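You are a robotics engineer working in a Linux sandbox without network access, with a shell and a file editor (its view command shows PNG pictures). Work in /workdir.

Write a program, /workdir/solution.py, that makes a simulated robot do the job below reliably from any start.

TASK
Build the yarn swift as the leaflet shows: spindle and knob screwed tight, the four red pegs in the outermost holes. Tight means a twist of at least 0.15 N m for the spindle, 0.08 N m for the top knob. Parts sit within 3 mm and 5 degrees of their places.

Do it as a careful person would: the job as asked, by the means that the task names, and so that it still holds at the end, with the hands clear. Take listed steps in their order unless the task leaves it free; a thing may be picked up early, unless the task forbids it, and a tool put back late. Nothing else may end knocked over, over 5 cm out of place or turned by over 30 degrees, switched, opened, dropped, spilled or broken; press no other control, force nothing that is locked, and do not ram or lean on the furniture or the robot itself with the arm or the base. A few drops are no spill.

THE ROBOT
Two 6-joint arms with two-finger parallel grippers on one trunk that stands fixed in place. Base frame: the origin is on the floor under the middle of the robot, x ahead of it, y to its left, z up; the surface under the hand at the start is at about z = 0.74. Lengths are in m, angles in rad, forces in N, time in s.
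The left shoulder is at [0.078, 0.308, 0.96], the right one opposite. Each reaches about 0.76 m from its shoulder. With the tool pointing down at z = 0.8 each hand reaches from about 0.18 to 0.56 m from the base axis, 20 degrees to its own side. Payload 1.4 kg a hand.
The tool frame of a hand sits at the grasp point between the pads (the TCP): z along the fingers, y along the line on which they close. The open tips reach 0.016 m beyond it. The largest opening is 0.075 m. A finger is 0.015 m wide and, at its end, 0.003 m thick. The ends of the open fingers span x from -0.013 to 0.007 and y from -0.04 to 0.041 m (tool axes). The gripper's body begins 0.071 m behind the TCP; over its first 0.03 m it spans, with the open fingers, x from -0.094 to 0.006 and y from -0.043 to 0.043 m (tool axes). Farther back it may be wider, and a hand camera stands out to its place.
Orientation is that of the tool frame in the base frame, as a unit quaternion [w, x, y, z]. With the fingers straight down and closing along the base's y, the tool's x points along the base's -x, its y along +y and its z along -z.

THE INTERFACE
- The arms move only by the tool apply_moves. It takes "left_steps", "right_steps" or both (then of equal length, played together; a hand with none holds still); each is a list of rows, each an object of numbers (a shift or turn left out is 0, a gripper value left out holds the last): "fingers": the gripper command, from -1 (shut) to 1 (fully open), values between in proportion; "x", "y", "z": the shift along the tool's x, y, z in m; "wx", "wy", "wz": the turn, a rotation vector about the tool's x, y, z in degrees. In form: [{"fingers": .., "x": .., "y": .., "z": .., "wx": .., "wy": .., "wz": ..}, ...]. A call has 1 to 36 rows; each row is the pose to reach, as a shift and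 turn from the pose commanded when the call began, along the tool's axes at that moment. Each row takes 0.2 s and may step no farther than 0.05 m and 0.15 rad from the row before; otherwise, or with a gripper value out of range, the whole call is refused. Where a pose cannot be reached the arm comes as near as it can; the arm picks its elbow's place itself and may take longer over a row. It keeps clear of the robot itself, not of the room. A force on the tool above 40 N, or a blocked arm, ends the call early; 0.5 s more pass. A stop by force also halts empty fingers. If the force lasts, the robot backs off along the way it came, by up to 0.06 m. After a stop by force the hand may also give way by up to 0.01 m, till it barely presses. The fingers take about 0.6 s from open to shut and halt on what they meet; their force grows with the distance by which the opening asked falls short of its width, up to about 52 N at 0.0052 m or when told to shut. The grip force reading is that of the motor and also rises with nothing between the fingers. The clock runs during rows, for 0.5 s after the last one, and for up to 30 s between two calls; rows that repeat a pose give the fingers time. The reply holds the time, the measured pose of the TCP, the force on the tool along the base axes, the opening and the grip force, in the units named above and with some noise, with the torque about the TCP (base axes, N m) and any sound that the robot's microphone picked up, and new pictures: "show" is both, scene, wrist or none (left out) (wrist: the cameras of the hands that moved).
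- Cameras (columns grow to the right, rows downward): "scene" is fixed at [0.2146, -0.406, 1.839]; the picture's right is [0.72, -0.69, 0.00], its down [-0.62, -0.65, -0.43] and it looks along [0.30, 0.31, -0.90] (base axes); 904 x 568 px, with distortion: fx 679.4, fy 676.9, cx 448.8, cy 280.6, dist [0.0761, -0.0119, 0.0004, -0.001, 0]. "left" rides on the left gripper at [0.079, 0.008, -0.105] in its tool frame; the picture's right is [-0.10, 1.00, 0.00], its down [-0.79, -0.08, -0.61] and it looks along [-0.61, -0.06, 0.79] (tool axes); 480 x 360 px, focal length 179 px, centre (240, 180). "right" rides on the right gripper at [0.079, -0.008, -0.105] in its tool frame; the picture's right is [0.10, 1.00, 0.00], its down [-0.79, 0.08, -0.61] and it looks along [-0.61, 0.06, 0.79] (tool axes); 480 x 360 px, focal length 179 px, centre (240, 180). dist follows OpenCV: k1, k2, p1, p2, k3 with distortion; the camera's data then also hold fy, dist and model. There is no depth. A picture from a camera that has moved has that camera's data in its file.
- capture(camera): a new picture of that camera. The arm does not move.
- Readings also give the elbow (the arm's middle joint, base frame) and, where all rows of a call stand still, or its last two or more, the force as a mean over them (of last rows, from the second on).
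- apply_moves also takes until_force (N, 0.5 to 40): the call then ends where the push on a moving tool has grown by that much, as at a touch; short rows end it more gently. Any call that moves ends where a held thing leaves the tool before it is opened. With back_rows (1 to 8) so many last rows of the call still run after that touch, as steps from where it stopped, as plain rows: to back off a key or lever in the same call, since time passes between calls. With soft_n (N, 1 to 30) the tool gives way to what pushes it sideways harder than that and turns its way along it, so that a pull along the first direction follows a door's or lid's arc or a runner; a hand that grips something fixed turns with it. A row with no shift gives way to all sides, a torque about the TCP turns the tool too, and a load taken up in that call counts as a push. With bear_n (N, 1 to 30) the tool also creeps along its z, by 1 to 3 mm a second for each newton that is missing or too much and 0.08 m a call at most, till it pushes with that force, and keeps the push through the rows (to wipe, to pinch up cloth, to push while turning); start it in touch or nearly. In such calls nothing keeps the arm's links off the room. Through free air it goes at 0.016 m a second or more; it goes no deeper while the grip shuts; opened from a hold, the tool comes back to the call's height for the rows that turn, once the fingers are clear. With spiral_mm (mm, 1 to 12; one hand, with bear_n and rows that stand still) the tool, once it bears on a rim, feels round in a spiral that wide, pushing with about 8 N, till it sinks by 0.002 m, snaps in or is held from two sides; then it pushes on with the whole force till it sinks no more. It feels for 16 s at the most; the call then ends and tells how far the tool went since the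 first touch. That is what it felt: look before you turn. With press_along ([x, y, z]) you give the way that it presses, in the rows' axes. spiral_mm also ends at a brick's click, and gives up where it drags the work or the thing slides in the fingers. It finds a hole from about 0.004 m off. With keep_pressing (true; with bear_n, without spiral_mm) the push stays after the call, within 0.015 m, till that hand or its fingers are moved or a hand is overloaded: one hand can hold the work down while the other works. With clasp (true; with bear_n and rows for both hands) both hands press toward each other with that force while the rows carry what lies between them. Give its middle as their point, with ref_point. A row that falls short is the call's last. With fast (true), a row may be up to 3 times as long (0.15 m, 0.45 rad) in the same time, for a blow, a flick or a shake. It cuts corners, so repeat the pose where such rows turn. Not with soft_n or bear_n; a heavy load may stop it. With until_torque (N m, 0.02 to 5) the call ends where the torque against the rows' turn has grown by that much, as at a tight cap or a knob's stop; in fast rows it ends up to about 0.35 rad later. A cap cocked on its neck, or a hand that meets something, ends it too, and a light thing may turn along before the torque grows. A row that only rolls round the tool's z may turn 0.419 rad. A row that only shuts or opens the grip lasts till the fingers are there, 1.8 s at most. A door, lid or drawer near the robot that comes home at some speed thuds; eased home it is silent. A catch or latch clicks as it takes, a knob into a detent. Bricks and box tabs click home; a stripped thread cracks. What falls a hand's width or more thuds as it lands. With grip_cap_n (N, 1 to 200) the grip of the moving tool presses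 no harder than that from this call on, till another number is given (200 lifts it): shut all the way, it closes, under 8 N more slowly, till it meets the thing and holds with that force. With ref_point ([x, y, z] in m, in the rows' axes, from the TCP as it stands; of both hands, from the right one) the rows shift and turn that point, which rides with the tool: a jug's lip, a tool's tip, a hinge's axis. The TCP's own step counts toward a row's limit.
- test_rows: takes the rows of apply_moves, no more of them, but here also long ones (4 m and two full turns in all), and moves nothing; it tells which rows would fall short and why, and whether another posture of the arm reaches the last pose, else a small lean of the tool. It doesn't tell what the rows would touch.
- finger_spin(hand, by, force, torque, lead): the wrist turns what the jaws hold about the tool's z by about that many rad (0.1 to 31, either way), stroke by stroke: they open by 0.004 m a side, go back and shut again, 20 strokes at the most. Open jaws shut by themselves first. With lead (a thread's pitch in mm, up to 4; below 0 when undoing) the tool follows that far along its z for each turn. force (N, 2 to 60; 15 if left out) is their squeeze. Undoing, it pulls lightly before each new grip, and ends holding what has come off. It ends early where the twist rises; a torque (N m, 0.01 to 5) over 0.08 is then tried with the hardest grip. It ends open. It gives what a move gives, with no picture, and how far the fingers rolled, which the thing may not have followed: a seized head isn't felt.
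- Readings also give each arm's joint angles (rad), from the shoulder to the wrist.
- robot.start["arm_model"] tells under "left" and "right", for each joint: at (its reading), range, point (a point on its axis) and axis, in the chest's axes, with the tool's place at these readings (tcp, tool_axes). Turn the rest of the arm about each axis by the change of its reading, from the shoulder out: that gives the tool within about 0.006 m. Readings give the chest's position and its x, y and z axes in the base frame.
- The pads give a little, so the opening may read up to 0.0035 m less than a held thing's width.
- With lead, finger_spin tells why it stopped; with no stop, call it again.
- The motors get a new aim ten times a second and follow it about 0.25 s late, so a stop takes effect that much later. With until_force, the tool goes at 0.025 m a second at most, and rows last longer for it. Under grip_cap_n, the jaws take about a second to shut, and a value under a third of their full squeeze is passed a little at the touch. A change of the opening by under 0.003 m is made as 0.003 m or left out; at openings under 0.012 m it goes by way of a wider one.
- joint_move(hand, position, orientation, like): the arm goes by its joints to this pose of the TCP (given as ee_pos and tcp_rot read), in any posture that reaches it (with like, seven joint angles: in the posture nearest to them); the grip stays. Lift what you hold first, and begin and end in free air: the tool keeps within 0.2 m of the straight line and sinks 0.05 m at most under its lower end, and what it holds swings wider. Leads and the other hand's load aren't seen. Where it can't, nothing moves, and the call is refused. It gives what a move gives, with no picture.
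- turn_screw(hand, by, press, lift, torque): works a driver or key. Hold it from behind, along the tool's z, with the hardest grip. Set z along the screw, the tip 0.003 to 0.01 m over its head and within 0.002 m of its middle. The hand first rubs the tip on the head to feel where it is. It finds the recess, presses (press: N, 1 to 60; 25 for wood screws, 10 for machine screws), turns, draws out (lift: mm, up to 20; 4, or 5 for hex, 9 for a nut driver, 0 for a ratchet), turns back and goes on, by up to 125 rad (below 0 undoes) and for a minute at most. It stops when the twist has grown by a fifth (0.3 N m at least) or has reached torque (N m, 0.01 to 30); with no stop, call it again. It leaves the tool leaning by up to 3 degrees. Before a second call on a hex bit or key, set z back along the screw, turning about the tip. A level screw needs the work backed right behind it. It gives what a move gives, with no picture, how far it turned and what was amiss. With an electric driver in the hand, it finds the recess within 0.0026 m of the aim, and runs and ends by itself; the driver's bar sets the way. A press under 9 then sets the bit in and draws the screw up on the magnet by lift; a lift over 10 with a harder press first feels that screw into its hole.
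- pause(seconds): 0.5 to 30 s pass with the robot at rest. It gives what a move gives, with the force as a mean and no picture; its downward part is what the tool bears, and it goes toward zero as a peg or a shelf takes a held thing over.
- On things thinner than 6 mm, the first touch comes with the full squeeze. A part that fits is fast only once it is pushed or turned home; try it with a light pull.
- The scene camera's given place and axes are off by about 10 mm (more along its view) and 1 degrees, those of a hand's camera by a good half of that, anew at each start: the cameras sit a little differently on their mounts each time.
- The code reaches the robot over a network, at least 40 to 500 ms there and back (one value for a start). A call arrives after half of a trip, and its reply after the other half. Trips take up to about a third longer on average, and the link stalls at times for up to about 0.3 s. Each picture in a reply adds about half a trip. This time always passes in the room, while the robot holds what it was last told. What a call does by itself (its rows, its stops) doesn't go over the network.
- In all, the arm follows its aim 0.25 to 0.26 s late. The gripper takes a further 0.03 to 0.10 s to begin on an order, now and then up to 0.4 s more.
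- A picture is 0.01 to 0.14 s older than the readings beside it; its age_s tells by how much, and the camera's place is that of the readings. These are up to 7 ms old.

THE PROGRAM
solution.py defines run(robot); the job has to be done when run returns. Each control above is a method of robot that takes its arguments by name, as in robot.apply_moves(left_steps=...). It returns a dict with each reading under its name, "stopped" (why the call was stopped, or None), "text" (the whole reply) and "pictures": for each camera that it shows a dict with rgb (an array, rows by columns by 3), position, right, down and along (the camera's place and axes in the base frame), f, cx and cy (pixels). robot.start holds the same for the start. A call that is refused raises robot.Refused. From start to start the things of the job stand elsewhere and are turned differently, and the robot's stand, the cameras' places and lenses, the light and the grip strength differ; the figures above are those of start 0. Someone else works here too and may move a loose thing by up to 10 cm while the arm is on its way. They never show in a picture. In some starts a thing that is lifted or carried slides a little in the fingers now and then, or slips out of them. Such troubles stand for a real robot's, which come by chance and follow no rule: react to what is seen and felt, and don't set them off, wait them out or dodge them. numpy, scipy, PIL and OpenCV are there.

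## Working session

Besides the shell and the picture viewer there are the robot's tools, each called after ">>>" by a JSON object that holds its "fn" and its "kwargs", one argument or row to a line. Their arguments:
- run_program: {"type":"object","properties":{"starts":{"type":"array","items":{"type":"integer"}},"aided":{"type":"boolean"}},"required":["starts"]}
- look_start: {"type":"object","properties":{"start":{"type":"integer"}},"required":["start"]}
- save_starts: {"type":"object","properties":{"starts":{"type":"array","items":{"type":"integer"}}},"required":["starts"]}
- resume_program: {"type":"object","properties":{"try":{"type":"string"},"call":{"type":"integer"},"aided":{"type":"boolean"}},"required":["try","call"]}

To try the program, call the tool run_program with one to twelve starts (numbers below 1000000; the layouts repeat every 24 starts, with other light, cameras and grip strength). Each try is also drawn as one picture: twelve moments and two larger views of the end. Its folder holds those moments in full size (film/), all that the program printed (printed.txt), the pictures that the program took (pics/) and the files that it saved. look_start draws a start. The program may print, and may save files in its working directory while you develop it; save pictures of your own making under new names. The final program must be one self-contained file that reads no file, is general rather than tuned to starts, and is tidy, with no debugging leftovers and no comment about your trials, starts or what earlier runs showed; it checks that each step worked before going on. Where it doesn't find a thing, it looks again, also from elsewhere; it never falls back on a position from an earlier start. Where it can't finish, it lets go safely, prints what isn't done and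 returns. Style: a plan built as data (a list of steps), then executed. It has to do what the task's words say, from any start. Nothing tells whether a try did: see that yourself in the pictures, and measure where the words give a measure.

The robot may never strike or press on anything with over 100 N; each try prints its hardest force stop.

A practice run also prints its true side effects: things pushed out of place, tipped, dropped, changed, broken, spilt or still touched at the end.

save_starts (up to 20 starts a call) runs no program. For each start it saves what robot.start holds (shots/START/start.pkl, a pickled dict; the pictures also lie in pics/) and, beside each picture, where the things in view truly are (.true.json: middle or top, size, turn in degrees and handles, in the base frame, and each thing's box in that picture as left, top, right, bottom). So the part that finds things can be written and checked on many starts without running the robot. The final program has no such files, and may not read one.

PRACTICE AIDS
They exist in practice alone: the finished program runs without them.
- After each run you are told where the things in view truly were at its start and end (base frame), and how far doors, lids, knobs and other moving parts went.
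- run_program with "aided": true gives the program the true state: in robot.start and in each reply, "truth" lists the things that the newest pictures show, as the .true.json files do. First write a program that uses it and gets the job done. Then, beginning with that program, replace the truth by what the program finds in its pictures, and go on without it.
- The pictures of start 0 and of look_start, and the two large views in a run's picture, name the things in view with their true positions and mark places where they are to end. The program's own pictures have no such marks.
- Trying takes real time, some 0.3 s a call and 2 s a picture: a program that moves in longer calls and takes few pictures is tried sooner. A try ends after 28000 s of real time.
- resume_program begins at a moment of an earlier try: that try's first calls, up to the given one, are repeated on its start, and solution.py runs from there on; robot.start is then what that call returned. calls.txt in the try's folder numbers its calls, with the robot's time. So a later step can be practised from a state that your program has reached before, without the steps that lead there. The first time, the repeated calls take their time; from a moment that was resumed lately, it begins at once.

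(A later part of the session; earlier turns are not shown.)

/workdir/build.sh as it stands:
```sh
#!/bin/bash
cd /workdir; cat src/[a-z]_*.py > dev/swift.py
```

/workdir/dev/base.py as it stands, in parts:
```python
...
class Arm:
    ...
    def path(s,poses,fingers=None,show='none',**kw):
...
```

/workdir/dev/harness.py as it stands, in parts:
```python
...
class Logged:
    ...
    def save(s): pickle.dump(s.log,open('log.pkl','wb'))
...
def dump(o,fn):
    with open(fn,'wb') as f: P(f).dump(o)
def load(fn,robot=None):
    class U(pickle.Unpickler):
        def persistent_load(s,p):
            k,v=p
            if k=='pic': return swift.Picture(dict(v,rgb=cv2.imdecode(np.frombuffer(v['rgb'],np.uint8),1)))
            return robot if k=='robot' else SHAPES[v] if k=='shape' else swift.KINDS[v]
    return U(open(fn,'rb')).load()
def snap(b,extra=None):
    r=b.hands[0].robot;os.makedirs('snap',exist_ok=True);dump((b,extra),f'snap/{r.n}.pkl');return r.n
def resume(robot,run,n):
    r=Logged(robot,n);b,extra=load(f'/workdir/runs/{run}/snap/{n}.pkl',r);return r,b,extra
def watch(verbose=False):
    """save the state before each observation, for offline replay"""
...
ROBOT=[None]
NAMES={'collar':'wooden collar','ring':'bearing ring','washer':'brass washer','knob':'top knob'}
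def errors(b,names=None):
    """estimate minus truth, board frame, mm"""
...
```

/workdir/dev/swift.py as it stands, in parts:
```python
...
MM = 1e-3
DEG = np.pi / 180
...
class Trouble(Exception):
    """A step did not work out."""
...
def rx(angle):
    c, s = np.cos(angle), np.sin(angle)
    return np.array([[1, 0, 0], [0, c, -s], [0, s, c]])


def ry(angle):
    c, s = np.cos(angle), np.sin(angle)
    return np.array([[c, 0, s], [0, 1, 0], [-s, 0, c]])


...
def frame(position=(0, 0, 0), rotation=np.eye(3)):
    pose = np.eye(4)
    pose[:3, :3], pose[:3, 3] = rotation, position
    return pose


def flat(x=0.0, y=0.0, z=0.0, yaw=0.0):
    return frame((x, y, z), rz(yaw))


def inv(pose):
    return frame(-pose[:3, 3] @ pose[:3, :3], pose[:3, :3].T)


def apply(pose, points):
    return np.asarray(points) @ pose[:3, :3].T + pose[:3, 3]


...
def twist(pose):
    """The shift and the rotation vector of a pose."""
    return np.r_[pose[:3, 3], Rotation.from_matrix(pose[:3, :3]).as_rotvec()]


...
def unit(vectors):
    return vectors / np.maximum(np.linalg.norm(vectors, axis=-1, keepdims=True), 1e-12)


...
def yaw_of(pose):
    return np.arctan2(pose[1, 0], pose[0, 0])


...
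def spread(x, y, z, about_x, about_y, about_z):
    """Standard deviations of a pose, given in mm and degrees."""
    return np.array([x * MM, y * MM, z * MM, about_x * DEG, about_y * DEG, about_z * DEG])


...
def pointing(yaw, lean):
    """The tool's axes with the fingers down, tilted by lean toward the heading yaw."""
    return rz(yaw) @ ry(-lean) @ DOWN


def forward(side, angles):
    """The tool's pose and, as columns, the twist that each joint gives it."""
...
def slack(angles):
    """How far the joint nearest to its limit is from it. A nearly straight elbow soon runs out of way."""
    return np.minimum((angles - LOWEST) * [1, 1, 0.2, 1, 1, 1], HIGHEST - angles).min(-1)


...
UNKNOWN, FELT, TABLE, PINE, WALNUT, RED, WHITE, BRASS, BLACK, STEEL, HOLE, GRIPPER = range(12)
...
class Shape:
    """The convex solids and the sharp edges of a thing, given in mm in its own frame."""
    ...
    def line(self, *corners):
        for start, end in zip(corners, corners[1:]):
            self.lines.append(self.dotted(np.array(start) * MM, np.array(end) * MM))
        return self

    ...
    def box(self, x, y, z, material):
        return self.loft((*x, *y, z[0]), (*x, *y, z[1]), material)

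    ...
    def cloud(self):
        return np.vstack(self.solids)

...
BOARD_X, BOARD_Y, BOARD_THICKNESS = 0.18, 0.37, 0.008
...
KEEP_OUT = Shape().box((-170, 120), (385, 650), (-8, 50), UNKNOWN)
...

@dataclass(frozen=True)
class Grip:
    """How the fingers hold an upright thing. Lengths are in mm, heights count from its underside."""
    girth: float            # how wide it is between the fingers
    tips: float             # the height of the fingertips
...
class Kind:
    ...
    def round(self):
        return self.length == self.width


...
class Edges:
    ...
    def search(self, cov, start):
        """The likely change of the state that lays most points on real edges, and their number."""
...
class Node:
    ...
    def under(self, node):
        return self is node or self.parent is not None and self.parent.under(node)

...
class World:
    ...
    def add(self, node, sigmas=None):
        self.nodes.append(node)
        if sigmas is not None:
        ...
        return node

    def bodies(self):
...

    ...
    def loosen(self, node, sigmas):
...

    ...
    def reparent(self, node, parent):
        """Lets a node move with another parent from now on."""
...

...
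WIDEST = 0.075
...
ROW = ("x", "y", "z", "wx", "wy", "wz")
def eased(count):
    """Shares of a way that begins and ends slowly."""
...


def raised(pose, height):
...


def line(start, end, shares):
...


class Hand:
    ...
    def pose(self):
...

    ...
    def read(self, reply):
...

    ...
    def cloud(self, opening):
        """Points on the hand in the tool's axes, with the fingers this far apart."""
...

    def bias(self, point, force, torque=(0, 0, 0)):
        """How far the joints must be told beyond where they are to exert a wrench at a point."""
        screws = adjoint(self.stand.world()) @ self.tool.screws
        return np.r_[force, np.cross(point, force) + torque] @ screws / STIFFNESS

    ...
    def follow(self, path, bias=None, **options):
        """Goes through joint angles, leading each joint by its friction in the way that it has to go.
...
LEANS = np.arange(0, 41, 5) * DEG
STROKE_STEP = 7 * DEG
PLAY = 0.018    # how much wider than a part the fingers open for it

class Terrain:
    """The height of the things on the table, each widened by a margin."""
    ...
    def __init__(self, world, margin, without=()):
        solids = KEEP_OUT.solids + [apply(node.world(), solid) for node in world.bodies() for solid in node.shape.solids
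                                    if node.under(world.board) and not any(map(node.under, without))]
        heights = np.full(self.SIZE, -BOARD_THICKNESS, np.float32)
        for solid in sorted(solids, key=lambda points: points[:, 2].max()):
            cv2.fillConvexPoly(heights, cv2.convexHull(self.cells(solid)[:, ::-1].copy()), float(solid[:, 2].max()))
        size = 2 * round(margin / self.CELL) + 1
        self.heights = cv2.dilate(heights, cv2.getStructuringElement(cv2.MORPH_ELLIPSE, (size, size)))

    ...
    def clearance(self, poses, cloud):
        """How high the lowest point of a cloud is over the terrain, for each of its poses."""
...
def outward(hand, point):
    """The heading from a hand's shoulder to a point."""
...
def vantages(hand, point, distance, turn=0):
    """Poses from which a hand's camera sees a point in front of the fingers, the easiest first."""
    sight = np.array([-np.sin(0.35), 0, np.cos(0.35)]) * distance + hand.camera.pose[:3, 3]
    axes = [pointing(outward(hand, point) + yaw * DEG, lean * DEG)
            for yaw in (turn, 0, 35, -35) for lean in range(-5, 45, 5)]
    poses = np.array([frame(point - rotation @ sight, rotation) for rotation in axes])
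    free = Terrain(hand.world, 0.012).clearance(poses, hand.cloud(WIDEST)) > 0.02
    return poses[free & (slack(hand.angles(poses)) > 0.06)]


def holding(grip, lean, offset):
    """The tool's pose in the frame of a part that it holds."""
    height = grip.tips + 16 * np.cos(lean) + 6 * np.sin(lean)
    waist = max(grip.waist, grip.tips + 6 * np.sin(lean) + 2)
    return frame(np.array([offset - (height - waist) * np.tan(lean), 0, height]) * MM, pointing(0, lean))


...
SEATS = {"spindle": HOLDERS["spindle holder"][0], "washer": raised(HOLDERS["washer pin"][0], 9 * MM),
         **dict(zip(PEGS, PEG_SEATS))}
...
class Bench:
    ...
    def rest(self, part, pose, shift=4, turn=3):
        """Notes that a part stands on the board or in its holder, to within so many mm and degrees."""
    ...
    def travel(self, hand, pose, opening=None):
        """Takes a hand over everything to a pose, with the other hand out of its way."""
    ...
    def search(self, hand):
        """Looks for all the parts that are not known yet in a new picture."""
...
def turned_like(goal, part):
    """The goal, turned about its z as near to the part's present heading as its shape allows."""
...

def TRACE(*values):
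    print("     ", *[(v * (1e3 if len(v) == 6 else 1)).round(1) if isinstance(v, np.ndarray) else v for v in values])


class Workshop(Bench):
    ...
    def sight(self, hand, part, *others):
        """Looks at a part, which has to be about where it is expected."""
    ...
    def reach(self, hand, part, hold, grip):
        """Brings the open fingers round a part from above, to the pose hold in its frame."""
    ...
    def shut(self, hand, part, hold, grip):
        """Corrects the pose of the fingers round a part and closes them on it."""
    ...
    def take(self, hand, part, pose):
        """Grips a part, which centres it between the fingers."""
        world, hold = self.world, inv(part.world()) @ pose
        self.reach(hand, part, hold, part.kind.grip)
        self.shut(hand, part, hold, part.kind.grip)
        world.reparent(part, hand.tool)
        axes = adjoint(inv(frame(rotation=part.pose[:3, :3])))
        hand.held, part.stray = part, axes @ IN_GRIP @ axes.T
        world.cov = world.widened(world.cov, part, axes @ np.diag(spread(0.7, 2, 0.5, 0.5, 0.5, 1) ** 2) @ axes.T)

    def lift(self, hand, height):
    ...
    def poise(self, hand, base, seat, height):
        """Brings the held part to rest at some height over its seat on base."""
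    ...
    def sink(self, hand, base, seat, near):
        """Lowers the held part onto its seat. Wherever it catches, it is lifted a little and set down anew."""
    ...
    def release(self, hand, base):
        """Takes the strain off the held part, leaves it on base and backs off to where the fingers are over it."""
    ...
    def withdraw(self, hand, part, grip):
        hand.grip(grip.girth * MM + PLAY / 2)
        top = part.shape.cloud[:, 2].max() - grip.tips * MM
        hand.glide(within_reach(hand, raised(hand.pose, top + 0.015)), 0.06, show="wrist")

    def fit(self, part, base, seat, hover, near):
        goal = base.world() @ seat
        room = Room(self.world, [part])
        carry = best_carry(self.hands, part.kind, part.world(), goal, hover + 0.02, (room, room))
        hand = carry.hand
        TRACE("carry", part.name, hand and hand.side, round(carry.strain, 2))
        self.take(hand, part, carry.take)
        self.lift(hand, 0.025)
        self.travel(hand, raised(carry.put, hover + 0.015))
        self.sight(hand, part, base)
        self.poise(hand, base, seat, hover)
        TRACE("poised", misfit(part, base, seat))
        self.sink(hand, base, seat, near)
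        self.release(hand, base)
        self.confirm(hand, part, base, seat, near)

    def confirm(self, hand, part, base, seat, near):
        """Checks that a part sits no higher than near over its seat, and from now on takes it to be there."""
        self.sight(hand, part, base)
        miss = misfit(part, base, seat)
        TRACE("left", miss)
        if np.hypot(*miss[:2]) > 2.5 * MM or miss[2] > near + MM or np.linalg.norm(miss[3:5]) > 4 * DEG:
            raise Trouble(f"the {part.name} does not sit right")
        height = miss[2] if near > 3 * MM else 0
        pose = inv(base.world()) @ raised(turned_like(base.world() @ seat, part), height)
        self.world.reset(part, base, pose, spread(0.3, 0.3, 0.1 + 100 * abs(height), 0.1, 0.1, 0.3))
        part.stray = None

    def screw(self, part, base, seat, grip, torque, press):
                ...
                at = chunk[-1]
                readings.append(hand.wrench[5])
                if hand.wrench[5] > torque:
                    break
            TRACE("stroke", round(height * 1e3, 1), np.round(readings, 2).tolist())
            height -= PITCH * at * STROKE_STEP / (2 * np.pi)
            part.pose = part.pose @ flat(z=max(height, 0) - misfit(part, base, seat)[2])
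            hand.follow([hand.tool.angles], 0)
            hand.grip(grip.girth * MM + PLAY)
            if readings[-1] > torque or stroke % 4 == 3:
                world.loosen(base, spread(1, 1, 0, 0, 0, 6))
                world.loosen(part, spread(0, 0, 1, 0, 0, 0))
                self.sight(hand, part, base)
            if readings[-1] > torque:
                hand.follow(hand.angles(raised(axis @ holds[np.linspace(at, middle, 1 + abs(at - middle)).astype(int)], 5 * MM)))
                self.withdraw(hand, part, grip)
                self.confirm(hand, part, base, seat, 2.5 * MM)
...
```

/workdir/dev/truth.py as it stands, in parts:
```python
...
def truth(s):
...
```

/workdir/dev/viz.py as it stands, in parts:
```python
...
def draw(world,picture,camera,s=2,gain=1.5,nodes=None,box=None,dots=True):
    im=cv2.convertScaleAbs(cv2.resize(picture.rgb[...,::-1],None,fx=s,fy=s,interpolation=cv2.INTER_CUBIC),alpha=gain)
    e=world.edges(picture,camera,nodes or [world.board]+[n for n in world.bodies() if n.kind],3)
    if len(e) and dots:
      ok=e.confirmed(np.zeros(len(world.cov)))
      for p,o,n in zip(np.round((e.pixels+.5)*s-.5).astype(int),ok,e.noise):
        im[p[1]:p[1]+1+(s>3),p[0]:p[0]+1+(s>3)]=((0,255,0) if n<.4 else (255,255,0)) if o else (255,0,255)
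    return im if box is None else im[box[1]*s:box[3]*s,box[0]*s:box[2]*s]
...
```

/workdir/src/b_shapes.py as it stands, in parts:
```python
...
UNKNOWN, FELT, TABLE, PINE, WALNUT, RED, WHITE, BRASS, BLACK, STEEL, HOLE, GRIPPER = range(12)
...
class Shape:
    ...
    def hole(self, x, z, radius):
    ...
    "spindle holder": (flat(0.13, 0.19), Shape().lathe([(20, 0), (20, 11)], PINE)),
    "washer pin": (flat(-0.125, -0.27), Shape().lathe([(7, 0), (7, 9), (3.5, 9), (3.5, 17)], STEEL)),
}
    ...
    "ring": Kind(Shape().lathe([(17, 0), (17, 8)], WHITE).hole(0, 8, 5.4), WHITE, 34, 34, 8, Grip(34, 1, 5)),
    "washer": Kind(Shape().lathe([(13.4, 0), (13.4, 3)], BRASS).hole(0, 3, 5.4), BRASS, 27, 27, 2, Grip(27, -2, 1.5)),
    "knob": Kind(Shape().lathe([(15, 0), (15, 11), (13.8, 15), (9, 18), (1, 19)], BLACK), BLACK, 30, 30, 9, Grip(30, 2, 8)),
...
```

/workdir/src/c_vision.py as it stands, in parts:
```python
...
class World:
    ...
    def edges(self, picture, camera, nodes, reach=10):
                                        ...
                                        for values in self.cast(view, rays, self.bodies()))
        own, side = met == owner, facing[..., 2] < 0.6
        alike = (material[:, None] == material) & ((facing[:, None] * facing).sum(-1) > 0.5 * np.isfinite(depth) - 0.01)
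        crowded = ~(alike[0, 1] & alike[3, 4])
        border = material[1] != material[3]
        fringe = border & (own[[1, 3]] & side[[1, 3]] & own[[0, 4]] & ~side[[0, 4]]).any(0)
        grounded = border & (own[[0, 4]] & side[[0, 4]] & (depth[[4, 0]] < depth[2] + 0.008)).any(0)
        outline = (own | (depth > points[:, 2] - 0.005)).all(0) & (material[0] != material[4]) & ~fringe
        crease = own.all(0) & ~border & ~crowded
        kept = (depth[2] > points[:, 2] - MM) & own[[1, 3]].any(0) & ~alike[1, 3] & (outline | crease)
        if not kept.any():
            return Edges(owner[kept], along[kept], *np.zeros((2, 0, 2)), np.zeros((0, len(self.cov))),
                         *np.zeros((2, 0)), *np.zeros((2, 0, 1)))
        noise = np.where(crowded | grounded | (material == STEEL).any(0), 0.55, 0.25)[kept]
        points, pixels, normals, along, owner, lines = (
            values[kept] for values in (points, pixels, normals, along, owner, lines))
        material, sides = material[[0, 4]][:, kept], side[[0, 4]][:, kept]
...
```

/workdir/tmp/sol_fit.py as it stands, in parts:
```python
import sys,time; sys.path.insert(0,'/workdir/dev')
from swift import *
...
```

```bash
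cd /workdir && cat > tmp/t.py <<'EOF'
import sys,pickle,re; sys.path.insert(0,'/workdir/dev')
from swift import *
from harness import *
from scipy.optimize import differential_evolution
P,Y=pickle.load(open('/workdir/tmp/body.pkl','rb'))
b,_=load('/workdir/runs/030_start9/snap/250.pkl');cl=b.hands[0].cloud(.045);print(cl.shape, b.hands[0].camera.pose[:3,3], b.hands[0].stand.pose[:3,3])
pts=cl@np.swapaxes(P[:,:3,:3],1,2)+P[:,None,:3,3]
rr=np.hypot(pts[...,0]-.06,pts[...,1]+.3)
def clear(p):
    X,Z,R,Zc=p
    return np.minimum(np.maximum(pts[...,0]-X,pts[...,2]-Z),np.maximum(rr-R,pts[...,2]-Zc)).min(1)
def loss(p):
    c=clear(p);return (np.maximum(c[Y==1]+.004,0).sum()*15+np.maximum(.002-c[Y==0],0).sum())
r=differential_evolution(loss,[(.1,.22),(.8,1),(.02,.15),(.85,1.2)],seed=1,maxiter=25,popsize=10,tol=1e-3,polish=False)
c=clear(r.x);print(r.x.round(3).tolist(),r.fun,'bad max',np.sort(c[Y==1])[-12:]*1e3,'good min',np.sort(c[Y==0])[[0,5,20,50,100]]*1e3)
EOF
python tmp/t.py
```

```text
(610, 3) [ 0.07 -0.01 -0.1 ] [ 0.01  0.   -0.01]
[0.176, 0.877, 0.067, 1.025] 6.148216201425242 bad max [-3.11 -3.11 -3.11 -3.11 -3.11 -3.11 -3.11 -3.11 -3.11 -2.41 -0.22  0.43] good min [-70.73 -37.67 -30.34 -26.47 -16.65]
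```

```bash
cd /workdir && cat > solution.py <<'EOF'
import sys,time,re,pickle; sys.path.insert(0,'/workdir/dev')
from swift import *
def run(robot):
    out=[];side='right'
    w,*xyz=robot.start[f'{side}_tcp_rot'];P=frame(robot.start[f'{side}_ee_pos'],Rotation.from_quat([*xyz,w]).as_matrix())
    for op in (.075,.046,.036):
      robot.apply_moves(right_steps=[{'fingers':2*op/.075-1}]*2)
      for y in (-.2,-.05):
        res=[]
        for z,yaw,lean,roll in [(.766,f,l,0) for f in (90,-90) for l in (-20,0,20,40)]+[(.766,90,0,10),(.766,90,0,-10),(.766,90,20,10),(.766,0,0,0),(.766,0,-10,0),(.766,0,10,0),(.80,90,0,0),(.83,90,0,0),(.85,90,0,0)]:
            xs=np.arange(.30,.158,-.004)
            poses=[frame((x,y,z),ry(roll*DEG)@pointing(yaw*DEG,lean*DEG)) for x in xs]
            rows=[dict(zip(ROW,(twist(inv(P)@p)/np.repeat([1,DEG],3)).tolist())) for p in poses]
            t=robot.test_rows(**{side+'_steps':rows})['text'];m=re.search(r'\(row (\d+): ([^;]*)',t)
            res.append(f"{304-4*int(m[1])}"+('B' if 'body' in m[2] else 'j') if m else '--');out.append((op,poses,t))
        print(op,y,*res)
    pickle.dump(out,open('map.pkl','wb'))
EOF
cd dev; python -c "
from truth import *
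print([(s,truth(s).get('lower arm',{}).get('centre',[0,0])[:2]) for s in range(24)])"
```

```text
[(0, [0.288, -0.006]), (1, [0.278, 0.0]), (2, [0.278, 0.05]), (3, [0.228, 0.05]), (4, [0.235, 0.057]), (5, [0.33, 0.065]), (6, [0.287, 0.167]), (7, [0.284, 0.076]), (8, [0.278, 0.0]), (9, [0.278, 0.0]), (10, [0.284, 0.001]), (11, [0.289, 0.175]), (12, [0.228, 0.05]), (13, [0.282, 0.057]), (14, [0.228, 0.161]), (15, [0.225, 0.105]), (16, [0.278, 0.1]), (17, [0.295, 0.059]), (18, [0.235, 0.005]), (19, [0.234, 0.159]), (20, [0.285, -0.03]), (21, [0.33, 0.172]), (22, [0.28, 0.062]), (23, [0.278, 0.05])]
```

>>> {"fn": "run_program", "kwargs": {
  "starts": [9]
}}

```text
start 9: the program ran to its end; ended at 18 s after 105 calls; force stops 0; side effects: none; picture: runs/032_start9/film.png
truly, at the start (base frame, m): studded foot middle [0.485, 0.0, 0.763], turned -90.0 degrees; cross foot middle [0.475, -0.335, 0.758], turned 0.0 degrees; wooden collar middle [0.576, -0.112, 0.768], turned 89.0 degrees; bearing ring middle [0.472, -0.403, 0.744], turned 140.0 degrees; lower arm middle [0.278, 0.0, 0.757], turned -90.0 degrees; upper arm middle [0.338, 0.0, 0.757], turned -90.0 degrees; brass washer middle [0.305, -0.27, 0.758], turned -90.0 degrees; skein peg middle [0.56, 0.325, 0.796], turned -90.0 degrees; skein peg middle [0.49, 0.325, 0.796], turned -90.0 degrees; skein peg middle [0.56, 0.27, 0.796], turned -90.0 degrees; skein peg middle [0.49, 0.27, 0.796], turned -90.0 degrees; spindle middle [0.56, 0.19, 0.788], turned -90.0 degrees; top knob middle [0.45, -0.255, 0.757], turned -90.0 degrees; tea towel middle [0.402, 0.501, 0.76], its own corners [[0.445, 0.488, 0.741], [0.481, 0.608, 0.742], [0.404, 0.588, 0.742], [0.287, 0.444, 0.741]],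 24% lying open; work board middle [0.43, 0.0, 0.752], turned -90.0 degrees
truly, at the end (base frame, m): studded foot middle [0.485, 0.0, 0.763], turned -90.0 degrees; cross foot middle [0.475, -0.335, 0.758], turned 0.0 degrees; wooden collar middle [0.576, -0.112, 0.768], turned 89.0 degrees; bearing ring middle [0.472, -0.403, 0.744], turned 140.0 degrees; lower arm middle [0.278, 0.0, 0.757], turned -90.0 degrees; upper arm middle [0.338, 0.0, 0.757], turned -90.0 degrees; brass washer middle [0.305, -0.27, 0.758], turned -90.0 degrees; skein peg middle [0.56, 0.325, 0.796], turned -90.0 degrees; skein peg middle [0.49, 0.325, 0.796], turned -90.0 degrees; skein peg middle [0.56, 0.27, 0.796], turned -90.0 degrees; skein peg middle [0.49, 0.27, 0.796], turned -90.0 degrees; spindle middle [0.56, 0.19, 0.788], turned -90.0 degrees; top knob middle [0.45, -0.255, 0.757], turned -90.0 degrees; tea towel middle [0.402, 0.501, 0.76], its own corners [[0.445, 0.488, 0.741], [0.481, 0.608, 0.742], [0.404, 0.588, 0.742], [0.287, 0.444, 0.741]], 24% lying open; work board middle [0.43, 0.0, 0.752], turned -90.0 degrees
0.075 -0.2 224B 224B 224B 224B 224B 224B 280j 300j 212B 232B 212B 184B 160B 268B 224B 212B 204B
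0.075 -0.05 224B 224B 224B 224B 300j 300j 300j 300j 212B 232B 212B 164B 160B 268B 224B 212B 204B
0.046 -0.2 208B 208B 208B 208B 208B 208B 280j 300j 200B 220B 200B 184B 160B 268B 208B 196B 188B
0.046 -0.05 208B 208B 208B 208B 300j 300j 300j 300j 196B 220B 200B 164B 160B 268B 208B 196B 188B
0.036 -0.2 204B 204B 204B 204B 204B 204B 280j 300j 192B 216B 196B 184B 160B 268B 204B 192B 184B
0.036 -0.05 204B 204B 204B 204B 300j 300j 300j 300j 192B 216B 192B 164B 160B 268B 204B 192B 184B
```

```bash
cd /workdir && cat > tmp/t.py <<'EOF'
import sys,pickle,re; sys.path.insert(0,'/workdir/dev')
from swift import *
from harness import *
P,Y=pickle.load(open('/workdir/tmp/body.pkl','rb'));O=[.075]*len(Y);P=list(P);Y=list(Y)
for op,poses,t in pickle.load(open('/workdir/runs/032_start9/map.pkl','rb')):
    m=re.search(r'\(row (\d+): ([^;]*)',t)
    if m and 'body' in m[2]:
        k=int(m[1])-1
        for i in range(max(0,k-3),k+1): P.append(poses[i]);Y.append(int(i==k));O.append(op)
P=np.array(P);Y=np.array(Y)
b,_=load('/workdir/runs/030_start9/snap/250.pkl');h=b.hands[0];h.camera.pose[:3,3]=(.0795,-.0075,-.105)
C={o:h.cloud(o) for o in set(O)};pts=np.array([apply(p,C[o]) for p,o in zip(P,O)])
rr=np.hypot(pts[...,0]-.06,pts[...,1]+.3)
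for X,Z,R,Zc in [(.165,.857,.07,1.03),(.166,.86,.08,1.03),(.166,.86,.09,1.03),(.166,.86,.1,1.03),(.166,.87,.09,1.03)]:
    c=np.minimum(np.maximum(pts[...,0]-X,pts[...,2]-Z),np.maximum(rr-R,pts[...,2]-Zc)).min(1)
    print(X,Z,R,Zc,'bad max',np.sort(c[Y==1])[-12:]*1e3,'good min',np.sort(c[Y==0])[[0,5,20,50,100]]*1e3)
    i=np.argsort(c*(Y==1))[-3:];print([(P[k][:3,3].round(3).tolist(),P[k][:3,0].round(2).tolist()) for k in i])
EOF
python tmp/t.py
```

```text
0.165 0.857 0.07 1.03 bad max [ 0.84  0.89  1.91  4.65  4.65  4.65  5.2   7.7   7.73  7.73  7.77 14.19] good min [-53.29 -32.9  -22.44 -16.71 -10.57]
[([0.108, -0.168, 0.89], [-0.94, 0.34, 0.0]), ([0.108, -0.168, 0.89], [0.91, -0.33, -0.26]), ([0.104, -0.178, 0.89], [0.42, -0.91, 0.0])]
0.166 0.86 0.08 1.03 bad max [-1.7  -1.69 -1.69 -1.69 -1.69 -1.69 -0.44 -0.41 -0.16 -0.11  0.91  4.19] good min [-56.29 -42.9  -30.28 -22.44 -19.75]
[([0.196, -0.237, 0.89], [-0.94, 0.34, 0.0]), ([0.216, -0.39, 0.82], [0.43, 0.75, -0.5]), ([0.104, -0.178, 0.89], [0.42, -0.91, 0.0])]
0.166 0.86 0.09 1.03 bad max [-2.91 -2.91 -2.8  -2.24 -2.02 -2.02 -1.7  -0.44 -0.41 -0.16 -0.11  0.91] good min [-56.29 -50.21 -40.28 -30.2  -26.29]
[([0.164, -0.36, 0.96], [-0.48, -0.84, -0.26]), ([0.173, -0.365, 0.96], [-0.48, -0.84, -0.26]), ([0.216, -0.39, 0.82], [0.43, 0.75, -0.5])]
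0.166 0.86 0.1 1.03 bad max [-3.   -3.   -2.8  -2.34 -2.34 -2.24 -1.7  -0.44 -0.41 -0.16 -0.11  0.91] good min [-62.9  -57.93 -50.28 -39.5  -33.07]
[([0.164, -0.36, 0.96], [-0.48, -0.84, -0.26]), ([0.173, -0.365, 0.96], [-0.48, -0.84, -0.26]), ([0.216, -0.39, 0.82], [0.43, 0.75, -0.5])]
0.166 0.87 0.09 1.03 bad max [-4.14 -3.84 -3.76 -3.66 -3.58 -3.27 -2.91 -2.91 -2.91 -2.91 -2.91 -2.71] good min [-62.44 -50.21 -40.28 -30.2  -26.29]
[([0.188, -0.05, 0.85], [-0.0, -1.0, 0.0]), ([0.268, -0.42, 0.76], [0.5, 0.87, 0.0]), ([0.277, -0.425, 0.76], [0.5, 0.87, 0.0])]
```

```bash
cd /workdir && python - <<'EOF'
p='src/d_hands.py';s=open(p).read()
s=s.replace('''    def bias(self, point''','''    def reaches(self, poses, opening, spare):
        """Which poses leave the joints so much to spare and keep the hand off the robot's trunk."""
        angles = self.angles(poses)
        fine, cloud = slack(angles) > spare, self.cloud(opening)
        for index in np.argwhere(fine & (apply(inv(self.stand.world()), poses[..., :3, 3])[..., 0] < 0.34)):
            x, y, z = apply(forward(self.side, angles[tuple(index)])[0], cloud).T
            fine[tuple(index)] = not ((x < 0.17) & (z < 0.87) | (np.hypot(x - 0.06, abs(y) - 0.3) < 0.09) & (z < 1.03)).any()
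        return fine

    def bias(self, point''')
open(p,'w').write(s)

p='src/b_shapes.py';s=open(p).read()
s=s.replace('''

@dataclass(frozen=True)
class Grip:''','''TRUNK = Shape().box((100, 150), (-560, 560), (740, 855), UNKNOWN)


@dataclass(frozen=True)
class Grip:''')
open(p,'w').write(s)

p='src/e_planning.py';s=open(p).read()
s=s.replace("PLAY = 0.018 ","PLAY = 0.014 ")
s=s.replace('''        solids = KEEP_OUT.solids + [apply(node.world(), solid) for node in world.bodies() for solid in node.shape.solids
                                    if node.under(world.board) and not any(map(node.under, without))]
''','''        solids = KEEP_OUT.solids + [apply(world.trunk.world(), TRUNK.cloud)]
        solids += [apply(node.world(), solid) for node in world.bodies() for solid in node.shape.solids
                   if node.under(world.board) and not any(map(node.under, without))]
''')
s=s.replace("poses[free & (slack(hand.angles(poses)) > 0.06)]","poses[free & hand.reaches(poses, WIDEST, 0.06)]")
i=s.index('def holding(')
s=s[:i]+'''def holding(grip, lean, offset=0, roll=0):
    """The tool's pose in the frame of a part that it holds. A roll lasts only till the fingers close."""
    height = grip.tips + 16 * np.cos(lean) + 6 * np.sin(lean)
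    waist = max(grip.waist, grip.tips + 6 * np.sin(lean) + 2)
    pivot = frame(np.array([offset, 0, waist + abs(np.sin(roll)) * (grip.girth + PLAY / MM) / 2]) * MM, rx(roll))
    return pivot @ frame(np.array([-np.tan(lean), 0, 1]) * (height - waist) * MM, pointing(0, lean))


def turns(kind):
    """The turns about its own z that leave a part the same."""
    return np.array([flat(yaw=yaw * DEG) for yaw in range(0, 360, 10 if kind.round else 180)])


class Room:
    """Rates tool poses by how freely a hand stands there and at some height over them."""

    def __init__(self, world, without=()):
        self.tight, self.wide = (Terrain(world, margin, without) for margin in (0.003, 0.009))

    def strain(self, hand, poses, opening, rise):
        fine, cloud = hand.reaches(poses, opening, 0.04), hand.cloud(opening)
        near, strain = poses[fine], np.full(fine.shape, np.inf)
        angles = hand.angles(np.stack([near, raised(near, rise)]))
        spare = slack(angles).min(0)
        strain[fine] = (0.25 * angles[0, :, 5] ** 2 + 0.05 / np.maximum(spare, 0.04)
                        + (self.wide.clearance(near, cloud[cloud[:, 2] < -0.05]) < 0.008)
                        + np.where((spare > 0.04) & (self.tight.clearance(near, cloud) > -2.5 * MM), 0, np.inf))
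        return strain


class Holds:
    """For each hand and each way to hold a part at a pose: the easiest tool pose, and how hard that is."""

    def __init__(self, hands, kind, pose, room, rise, rolls=(0,)):
        ways = list(product(LEANS, kind.grip.offsets))
        holds = np.array([[holding(kind.grip, *way, roll) for roll in rolls] for way in ways])
        poses = (pose @ turns(kind) @ holds[:, :, None]).reshape(len(ways), -1, 4, 4)
        awkward = np.add.outer([(lean / (40 * DEG)) ** 2 + (offset / 100) ** 2 + 0.15 * (offset < 0) for lean, offset in ways],
                               np.repeat(np.square(rolls) / (7 * DEG) ** 2, len(turns(kind))))
        strains = np.array([awkward + room.strain(hand, poses, kind.grip.girth * MM + PLAY, rise) for hand in hands])
        self.hands, self.strain = hands, strains.min(2)
        self.poses = poses[np.arange(len(ways)), strains.argmin(2)]


class Carry:
    """The easiest way for one hand to take a part at one place and put it at another."""

    def __init__(self, start, goal):
        strains = start.strain + goal.strain
        best = np.unravel_index(strains.argmin(), strains.shape)
        self.strain, self.hand = strains[best], start.hands[best[0]]
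        self.take, self.put = start.poses[best], goal.poses[best]


def free_places(world, part, near):
    """Poses on the board where a part can lie with room around it, the nearest to a point first."""
    grid = product(np.arange(-0.14, 0.15, 0.04), np.arange(-0.33, 0.34, 0.03), [0] if part.kind.round else [0, np.pi / 2])
    poses = np.array([flat(x, y, 0, yaw) for x, y, yaw in sorted(grid, key=lambda place: np.hypot(*(place[:2] - near[:2])))])
    underside = part.shape.cloud * [1, 1, 0]
    free = Terrain(world, 0.022, [part]).clearance(poses, underside) > -MM
    return [pose for pose in poses[free] if (abs(apply(pose, underside)[:, :2]) < (BOARD_X, BOARD_Y)).all()]


def longest_stroke(hand, grip, pose, terrain):
    """The longest clockwise sweep of a hand that holds a round part at pose, as tool poses in the part's frame."""
    heading, opening = outward(hand, pose[:3, 3]) - yaw_of(pose), grip.girth * MM + PLAY
    best = []
    for lean in LEANS:
        holds = np.array([flat(yaw=heading + step * STROKE_STEP) for step in range(14, -15, -1)]) @ holding(grip, lean)
        free = hand.reaches(pose @ holds, opening, 0.04) & (terrain.clearance(pose @ holds, hand.cloud(opening)) > 0)
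        for run in np.split(np.arange(len(free)), np.flatnonzero(np.diff(free)) + 1):
            if free[run[0]] and len(run) > len(best) + 1:
                best = holds[run]
    return best
'''
s=s.replace("STROKE_STEP = 7 * DEG","ROLLS = np.array([0, 5, -5, 10, -10, 15, -15]) * DEG\nSTROKE_STEP = 7 * DEG")
open(p,'w').write(s)

p='src/g_skills.py';s=open(p).read()
s=s.replace('''        world.reparent(part, hand.tool)
        axes =''','''        world.reparent(part, hand.tool)
        part.pose = squared(part)
        axes =''')
s=s.replace("spread(0.7, 2, 0.5, 0.5, 0.5, 1)","spread(0.7, 1, 0.7, 1, 0.5, 1)")
s=s.replace('''def TRACE(''','''def squared(part):
    """The pose in the tool that a part takes when the fingers close on it."""
    across = part.pose[1, :3]
    face = unit(across * [1, 1, 0]) if part.kind.round else np.array([0, np.sign(across[1]), 0])
    turn = cv2.Rodrigues(np.cross(face, across))[0]
    pivot = np.array([0 if part.kind.round else inv(part.pose)[0, 3], 0, part.kind.grip.waist * MM])
    centre = apply(part.pose, pivot) * [1, 0, 1]
    return frame(centre, part.pose[:3, :3] @ turn) @ frame(-pivot)


def TRACE(''')
i=s.index('    def fit(');j=s.index('    def confirm(')
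s=s[:i]+'''    def route(self, part, goal, hover):
        """The carry that takes a part to its goal, or to a place from where the other hand can; and that place."""
        kind, room = part.kind, Room(self.world, [part])
        start = Holds(self.hands, kind, part.world(), room, 0.03, (0,) if kind.round else ROLLS)
        end = Holds(self.hands, kind, goal, room, hover + 0.015)
        carry, relay = Carry(start, end), None
        strain = carry.strain
        for place in free_places(self.world, part, goal[:3, 3] * 0.6 + part.world()[:3, 3] * 0.4)[:14 * (strain > 4)]:
            between = Holds(self.hands, kind, place, room, 0.03)
            first, second = Carry(start, between), Carry(between, end)
            if first.strain + second.strain < strain:
                carry, relay, strain = first, place, first.strain + second.strain
        if np.isinf(strain):
            raise Trouble(f"no hand can bring the {part.name} to its place")
        TRACE("carry", part.name, carry.hand.side, round(carry.strain, 2), round(strain, 2), relay is not None and relay[:2, 3] * 1e3)
        return carry, relay

    def bring(self, carry, part, base, seat, hover, near):
        hand = carry.hand
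        self.take(hand, part, carry.take)
        self.lift(hand, 0.025)
        self.travel(hand, raised(carry.put, hover + 0.012))
        self.sight(hand, part, base)
        self.poise(hand, base, seat, hover)
        self.sink(hand, base, seat, near)
        self.release(hand, base)
        self.confirm(hand, part, base, seat, near)

    def fit(self, part, base, seat, hover, near=1.5 * MM):
        """Puts a part on its seat on base. It is lined up with it at the height hover."""
        for _ in range(3):
            carry, relay = self.route(part, base.world() @ seat, hover)
            if relay is None:
                return self.bring(carry, part, base, seat, hover, near)
            self.bring(carry, part, self.world.board, relay, 0.008, 1.5 * MM)
            self.rest(part, part.world(), 1, 1)
        raise Trouble(f"no hand can bring the {part.name} to its place")

    def steer(self, base, arms, seat, site):
        """Slides the swift to site by one of its arms, and turns the arms in line with the feet."""
        world = self.world
        for _ in range(5):
            goal = turned_like(flat(*site, yaw=yaw_of(base.world())) @ seat, arms[0])
            miss = twist(inv(goal) @ arms[0].world())
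            TRACE("steer", miss)
            if np.hypot(*miss[:2]) < 0.02 and abs(miss[5]) < 2 * DEG:
                return
            here, there = Room(world), Room(world, [base])
            carry, arm = min(((Carry(Holds(self.hands, arm.kind, arm.world(), here, 0.03),
                                     Holds(self.hands, arm.kind, goal @ inv(arms[0].world()) @ arm.world(), there, 0.03)), arm)
                              for arm in arms), key=lambda way: way[0].strain)
            if np.isinf(carry.strain):
                break
            hand, hold, grip = carry.hand, inv(arm.world()) @ carry.take, arm.kind.grip
            self.reach(hand, arm, hold, grip)
            self.shut(hand, arm, hold, grip)
            grasp = inv(arms[0].world()) @ arm.world() @ hold
            count = 4 + int(max(np.hypot(*miss[:2]) / 0.008, abs(miss[5]) / 0.04))
            hand.follow(hand.angles(line(arms[0].world(), goal, eased(count)) @ grasp), 0)
            TRACE(hand.wrench[:3], (hand.pose - goal @ grasp)[:3, 3] * 1e3)
            hand.follow([hand.tool.angles], 0)
            moved = hand.pose @ inv(grasp)
            base.pose = flat(*moved[:2, 3], yaw=yaw_of(base.pose))
            arms[0].pose = arms[0].pose @ flat(yaw=yaw_of(inv(arms[0].world()) @ moved))
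            world.loosen(base, spread(3, 3, 0, 0, 0, 5))
            world.loosen(arms[0], spread(0, 0, 0, 0, 0, 5))
            self.withdraw(hand, arm, grip)
            self.sight(hand, arm, base)
        raise Trouble("the arms are not in line with the feet")

'''+s[j:]
s=s.replace("hand.grip(grip.girth * MM + PLAY / 2)","hand.grip(grip.girth * MM + PLAY)")
open(p,'w').write(s)
EOF
./build.sh; cat > solution.py <<'EOF'
import sys,time; sys.path.insert(0,'/workdir/dev')
from swift import *
from harness import *
def tr(name): 
    t=ROBOT[0].seen[name][0];return t['centre'],t['yaw'],t['tilt']
def run(robot):
    robot,b,_=resume(robot,'030_start9',250);ROBOT[0]=robot;W=b.world;watch(False);P=b.parts;base=P['studded foot'];arms=[P['lower arm'],P['upper arm']]
    t0=time.time()
    def done(k): print('==',k,snap(b),round(time.time()-t0),tr(NAMES.get(k,k)),tr('studded foot'),errors(b,[k,'studded foot']))
    try:
        b.steer(base,arms,flat(z=.068),np.clip(apply(W.trunk.world(),[.41,.12,0])[:2],(-.05,-.05),(.015,.12)));done('lower arm')
        b.fit(P['washer'],base,flat(z=.086),.018);done('washer')
        b.fit(P['knob'],base,flat(z=.089),.015,7.5*MM);done('knob')
    except Trouble as e: print(e)
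    finally: robot.save();print(robot.n);snap(b)
EOF
python - <<'EOF'
import sys; sys.path.insert(0,'/workdir/dev')
from swift import *
from harness import *
import time
b,_=load('/workdir/runs/030_start9/snap/250.pkl');P=b.parts;t=time.time()
c,r=b.route(P['washer'],P['studded foot'].world()@flat(z=.086),.018);print(time.time()-t,c.hand.angles(c.take))
p=P['washer'];p.pose=inv(c.take)@p.world()@frame((0,.002,0),rx(.1));print(p.pose,squared(p),inv(c.take)@SEATS['washer'],sep='\n')
EOF
```

```text
      carry washer right 1.1 1.1 False
0.0620267391204834 [0.07 0.11 2.66 0.   0.16 0.4 ]
[[-0.81 -0.5  -0.29 -0.  ]
 [-0.5   0.86 -0.09  0.  ]
 [ 0.3   0.08 -0.95  0.02]
 [ 0.    0.    0.    1.  ]]
[[-0.83 -0.48 -0.29 -0.  ]
 [-0.5   0.86 -0.    0.  ]
 [ 0.25  0.15 -0.96  0.02]
 [ 0.    0.    0.    1.  ]]
[[-0.81 -0.47 -0.34 -0.  ]
 [-0.5   0.87 -0.   -0.  ]
 [ 0.3   0.17 -0.94  0.02]
 [ 0.    0.    0.    1.  ]]
```

>>> {"fn": "resume_program", "kwargs": {
  "try": "030_start9",
  "call": 250,
  "aided": true
}}

```text
start 9: the program ran to its end; ended at 639 s after 17 calls; force stops 0; side effects: ys washer is still touched; picture: runs/033_start9/film.png
truly, at the start (base frame, m): studded foot middle [0.485, 0.0, 0.763], turned -90.0 degrees; cross foot middle [0.475, -0.335, 0.758], turned 0.0 degrees; wooden collar middle [0.576, -0.112, 0.768], turned 89.0 degrees; bearing ring middle [0.472, -0.403, 0.744], turned 140.0 degrees; lower arm middle [0.278, 0.0, 0.757], turned -90.0 degrees; upper arm middle [0.338, 0.0, 0.757], turned -90.0 degrees; brass washer middle [0.305, -0.27, 0.758], turned -90.0 degrees; skein peg middle [0.56, 0.325, 0.796], turned -90.0 degrees; skein peg middle [0.49, 0.325, 0.796], turned -90.0 degrees; skein peg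 middle [0.56, 0.27, 0.796], turned -90.0 degrees; skein peg middle [0.49, 0.27, 0.796], turned -90.0 degrees; spindle middle [0.56, 0.19, 0.788], turned -90.0 degrees; top knob middle [0.45, -0.255, 0.757], turned -90.0 degrees; tea towel middle [0.402, 0.501, 0.76], its own corners [[0.445, 0.488, 0.741], [0.481, 0.608, 0.742], [0.404, 0.588, 0.742], [0.287, 0.444, 0.741]], 24% lying open; work board middle [0.43, 0.0, 0.752], turned -90.0 degrees
truly, at the end (base frame, m): studded foot middle [0.427, 0.106, 0.764], turned -94.0 degrees; cross foot middle [0.427, 0.106, 0.758], turned -3.0 degrees; wooden collar middle [0.427, 0.106, 0.788], turned 104.0 degrees; lower arm middle [0.428, 0.106, 0.825], turned -94.0 degrees; upper arm middle [0.427, 0.106, 0.825], turned 177.0 degrees; brass washer middle [0.304, -0.27, 0.782], turned -90.0 degrees; skein peg middle [0.56, 0.325, 0.796], turned -90.0 degrees; skein peg middle [0.49, 0.325, 0.796], turned -90.0 degrees; skein peg middle [0.56, 0.27, 0.796], turned -90.0 degrees; skein peg middle [0.49, 0.27, 0.796], turned -90.0 degrees; spindle middle [0.427, 0.106, 0.808], turned -150.0 degrees; top knob middle [0.45, -0.255, 0.757], turned -90.0 degrees; tea towel middle [0.402, 0.501, 0.76], its own corners [[0.445, 0.488, 0.741], [0.481, 0.608, 0.742], [0.404, 0.588, 0.742], [0.287, 0.444, 0.741]], 24% lying open; work board middle [0.43, 0.0, 0.752], turned -90.0 degrees; swift leaflet middle [0.731, -0.335, 0.873], turned -90.0 degrees
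      steer [-116.7  -67.4    0.2   -2.5   -0.5    0.4]
      shut [0.4 0.5 3.1]
      shut [ 0.1 -0.4  1.3]
      shut [-0.4  0.1 -1.1]
      [ 2.8 -4.8  0.2] [  6.5 -12.2  -1. ]
      steer [-12.8  -8.7   0.4  -0.5   0.3  19.1]
== lower arm 261 28 ([0.428, 0.106, 0.825], -94.0, 0) ([0.427, 0.106, 0.764], -94.0, 0) studd [0, 0, -1] lower [0, 1, 0]
      carry washer right 1.77 1.77 False
      shut [-0.5 -0.3 -0. ]
the washer is not where it was
267
```

```bash
cd /workdir && python dev/show.py 033 264 267 -s 4 -b 170,130,330,240 -g 1.3; cp tmp/w.png tmp/w1.png;  python dev/show.py 033 264 267 -s 4 -b 170,130,330,240 -raw -g 1.3; python -c "
import cv2,numpy as np
cv2.imwrite('/workdir/tmp/w.png',np.vstack([cv2.imread('/workdir/tmp/w1.png'),cv2.imread('/workdir/tmp/w.png')]))"
```

```text
264 {'board': (157, 0.54), 'upper arm': (103, 0.95), 'washer': (88, 0.6)}
267 {'board': (146, 0.6), 'washer pin': (73, 0.7), 'cross foot': (32, 0.47), 'upper arm': (98, 0.97), 'washer': (90, 0.41), 'knob': (39, 1.0)}
264 {'board': (157, 0.54), 'upper arm': (103, 0.95), 'washer': (88, 0.6)}Traceback (most recent call last):
  File "/workdir/dev/show.py", line 15, in <module>
    im=draw(W,pic,cam,a.s,a.g,nodes=[W.table] if a.raw else [W.board,*W.holders]+[k for k in W.bodies() if k.kind],box=box,dots=not a.raw).copy()
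       ~~~~^^^^^^^^^^^^^^^^^^^^^^^^^^^^^^^^^^^^^^^^^^^^^^^^^^^^^^^^^^^^^^^^^^^^^^^^^^^^^^^^^^^^^^^^^^^^^^^^^^^^^^^^^^^^^^^^^^^^^^^^^^^^^^^
  File "/workdir/dev/viz.py", line 4, in draw
    e=world.edges(picture,camera,nodes or [world.board]+[n for n in world.bodies() if n.kind],3)
  File "/workdir/dev/swift.py", line 716, in edges
    points, normals, along, owner, lines = self.outlines(picture, view, nodes)
                                           ~~~~~~~~~~~~~^^^^^^^^^^^^^^^^^^^^^^
  File "/workdir/dev/swift.py", line 700, in outlines
    own, steps, lines = node.shape.edges(inv(seen)[:3, 3])
                        ~~~~~~~~~~~~~~~~^^^^^^^^^^^^^^^^^^
  File "/workdir/dev/swift.py", line 250, in edges
    points, steps = zip(*lines)
    ^^^^^^^^^^^^^
ValueError: not enough values to unpack (expected 2, got 0)
```

View /workdir/tmp/w.png

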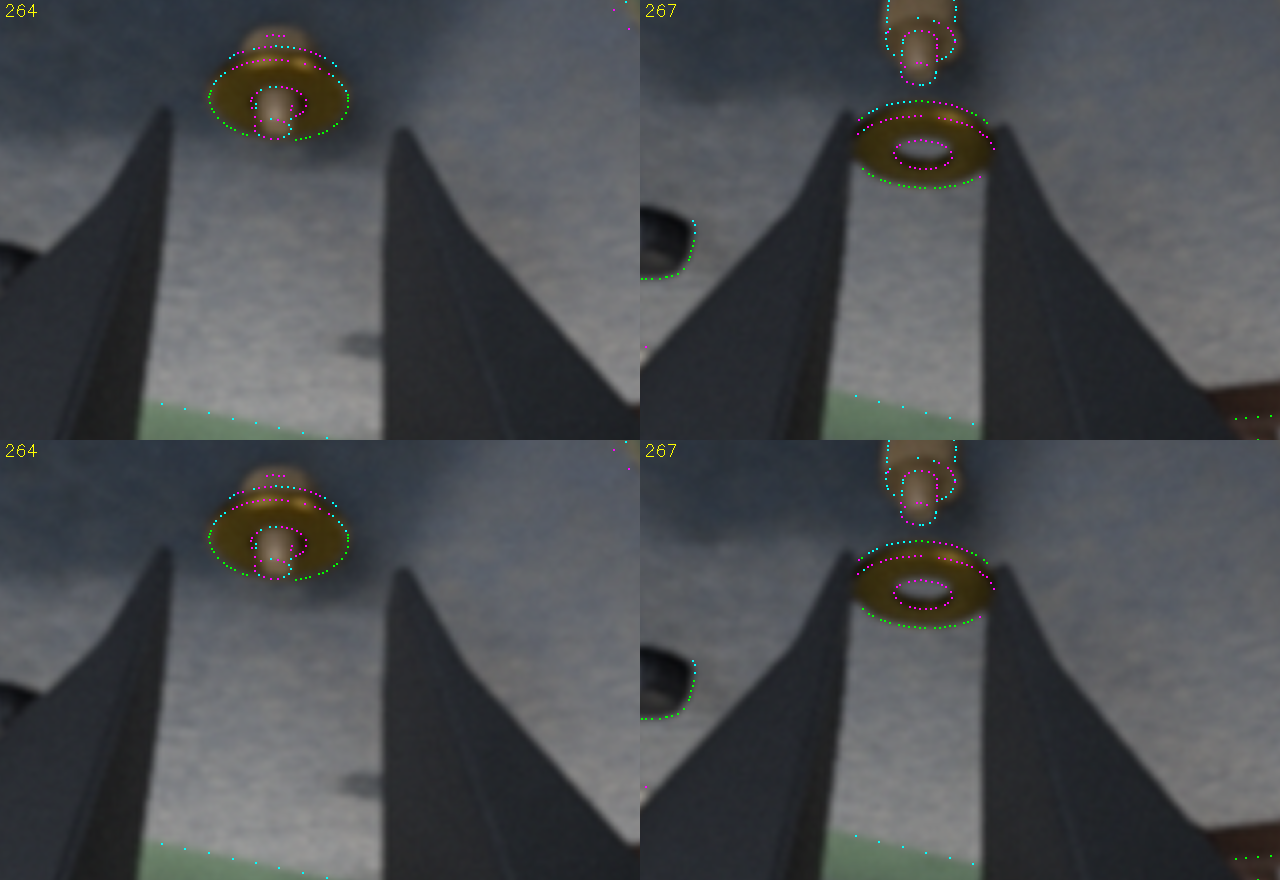

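```bash
cd /workdir && python - <<'EOF'
p='src/b_shapes.py';s=open(p).read()
s=s.replace("BRASS).hole(0, 3, 5.4), BRASS","BRASS), BRASS").replace("(3.5, 17)], STEEL)","(3.5, 17)], PINE)")
open(p,'w').write(s)
p='src/c_vision.py';s=open(p).read()
s=s.replace("crease = own.all(0) & ~border & ~crowded","crease = own.all(0) & ~border & ~crowded & (material[0] != BRASS)")
open(p,'w').write(s)
p='dev/viz.py';s=open(p).read()
s=s.replace("    e=world.edges","    e=dots and world.edges").replace("if len(e) and dots:","if dots and len(e):")
open(p,'w').write(s)
p='solution.py';s=open(p).read()
s=s.replace("'030_start9',250","'033_start9',261").replace("        b.steer","        #b.steer")
open(p,'w').write(s)
EOF
./build.sh; python dev/show.py 033 262 263 264 267 -s 4 -b 170,130,330,240 -g 1.3
```

```text
261 {'board': (49, 0.82), 'peg block': (164, 0.95), 'studded foot': (182, 0.96), 'cross foot': (37, 1.0), 'lower arm': (380, 0.93), 'upper arm': (156, 0.94), 'knob': (56, 0.98), 'spindle': (35, 0.43), 'peg 1': (27, 1.0), 'peg 2': (56, 0.75), 'peg 3': (76, 0.99), 'peg 4': (46, 0.93)}
263 {'board': (118, 0.62), 'cross foot': (31, 0.65), 'upper arm': (110, 0.71), 'washer': (64, 0.92), 'knob': (37, 1.0)}
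264 {'board': (155, 0.37), 'washer pin': (27, 0.33), 'upper arm': (103, 0.95), 'washer': (58, 0.86)}
267 {'board': (146, 0.54), 'washer pin': (78, 0.4), 'cross foot': (32, 0.53), 'upper arm': (101, 0.96), 'washer': (51, 0.71), 'knob': (37, 0.97)}
```

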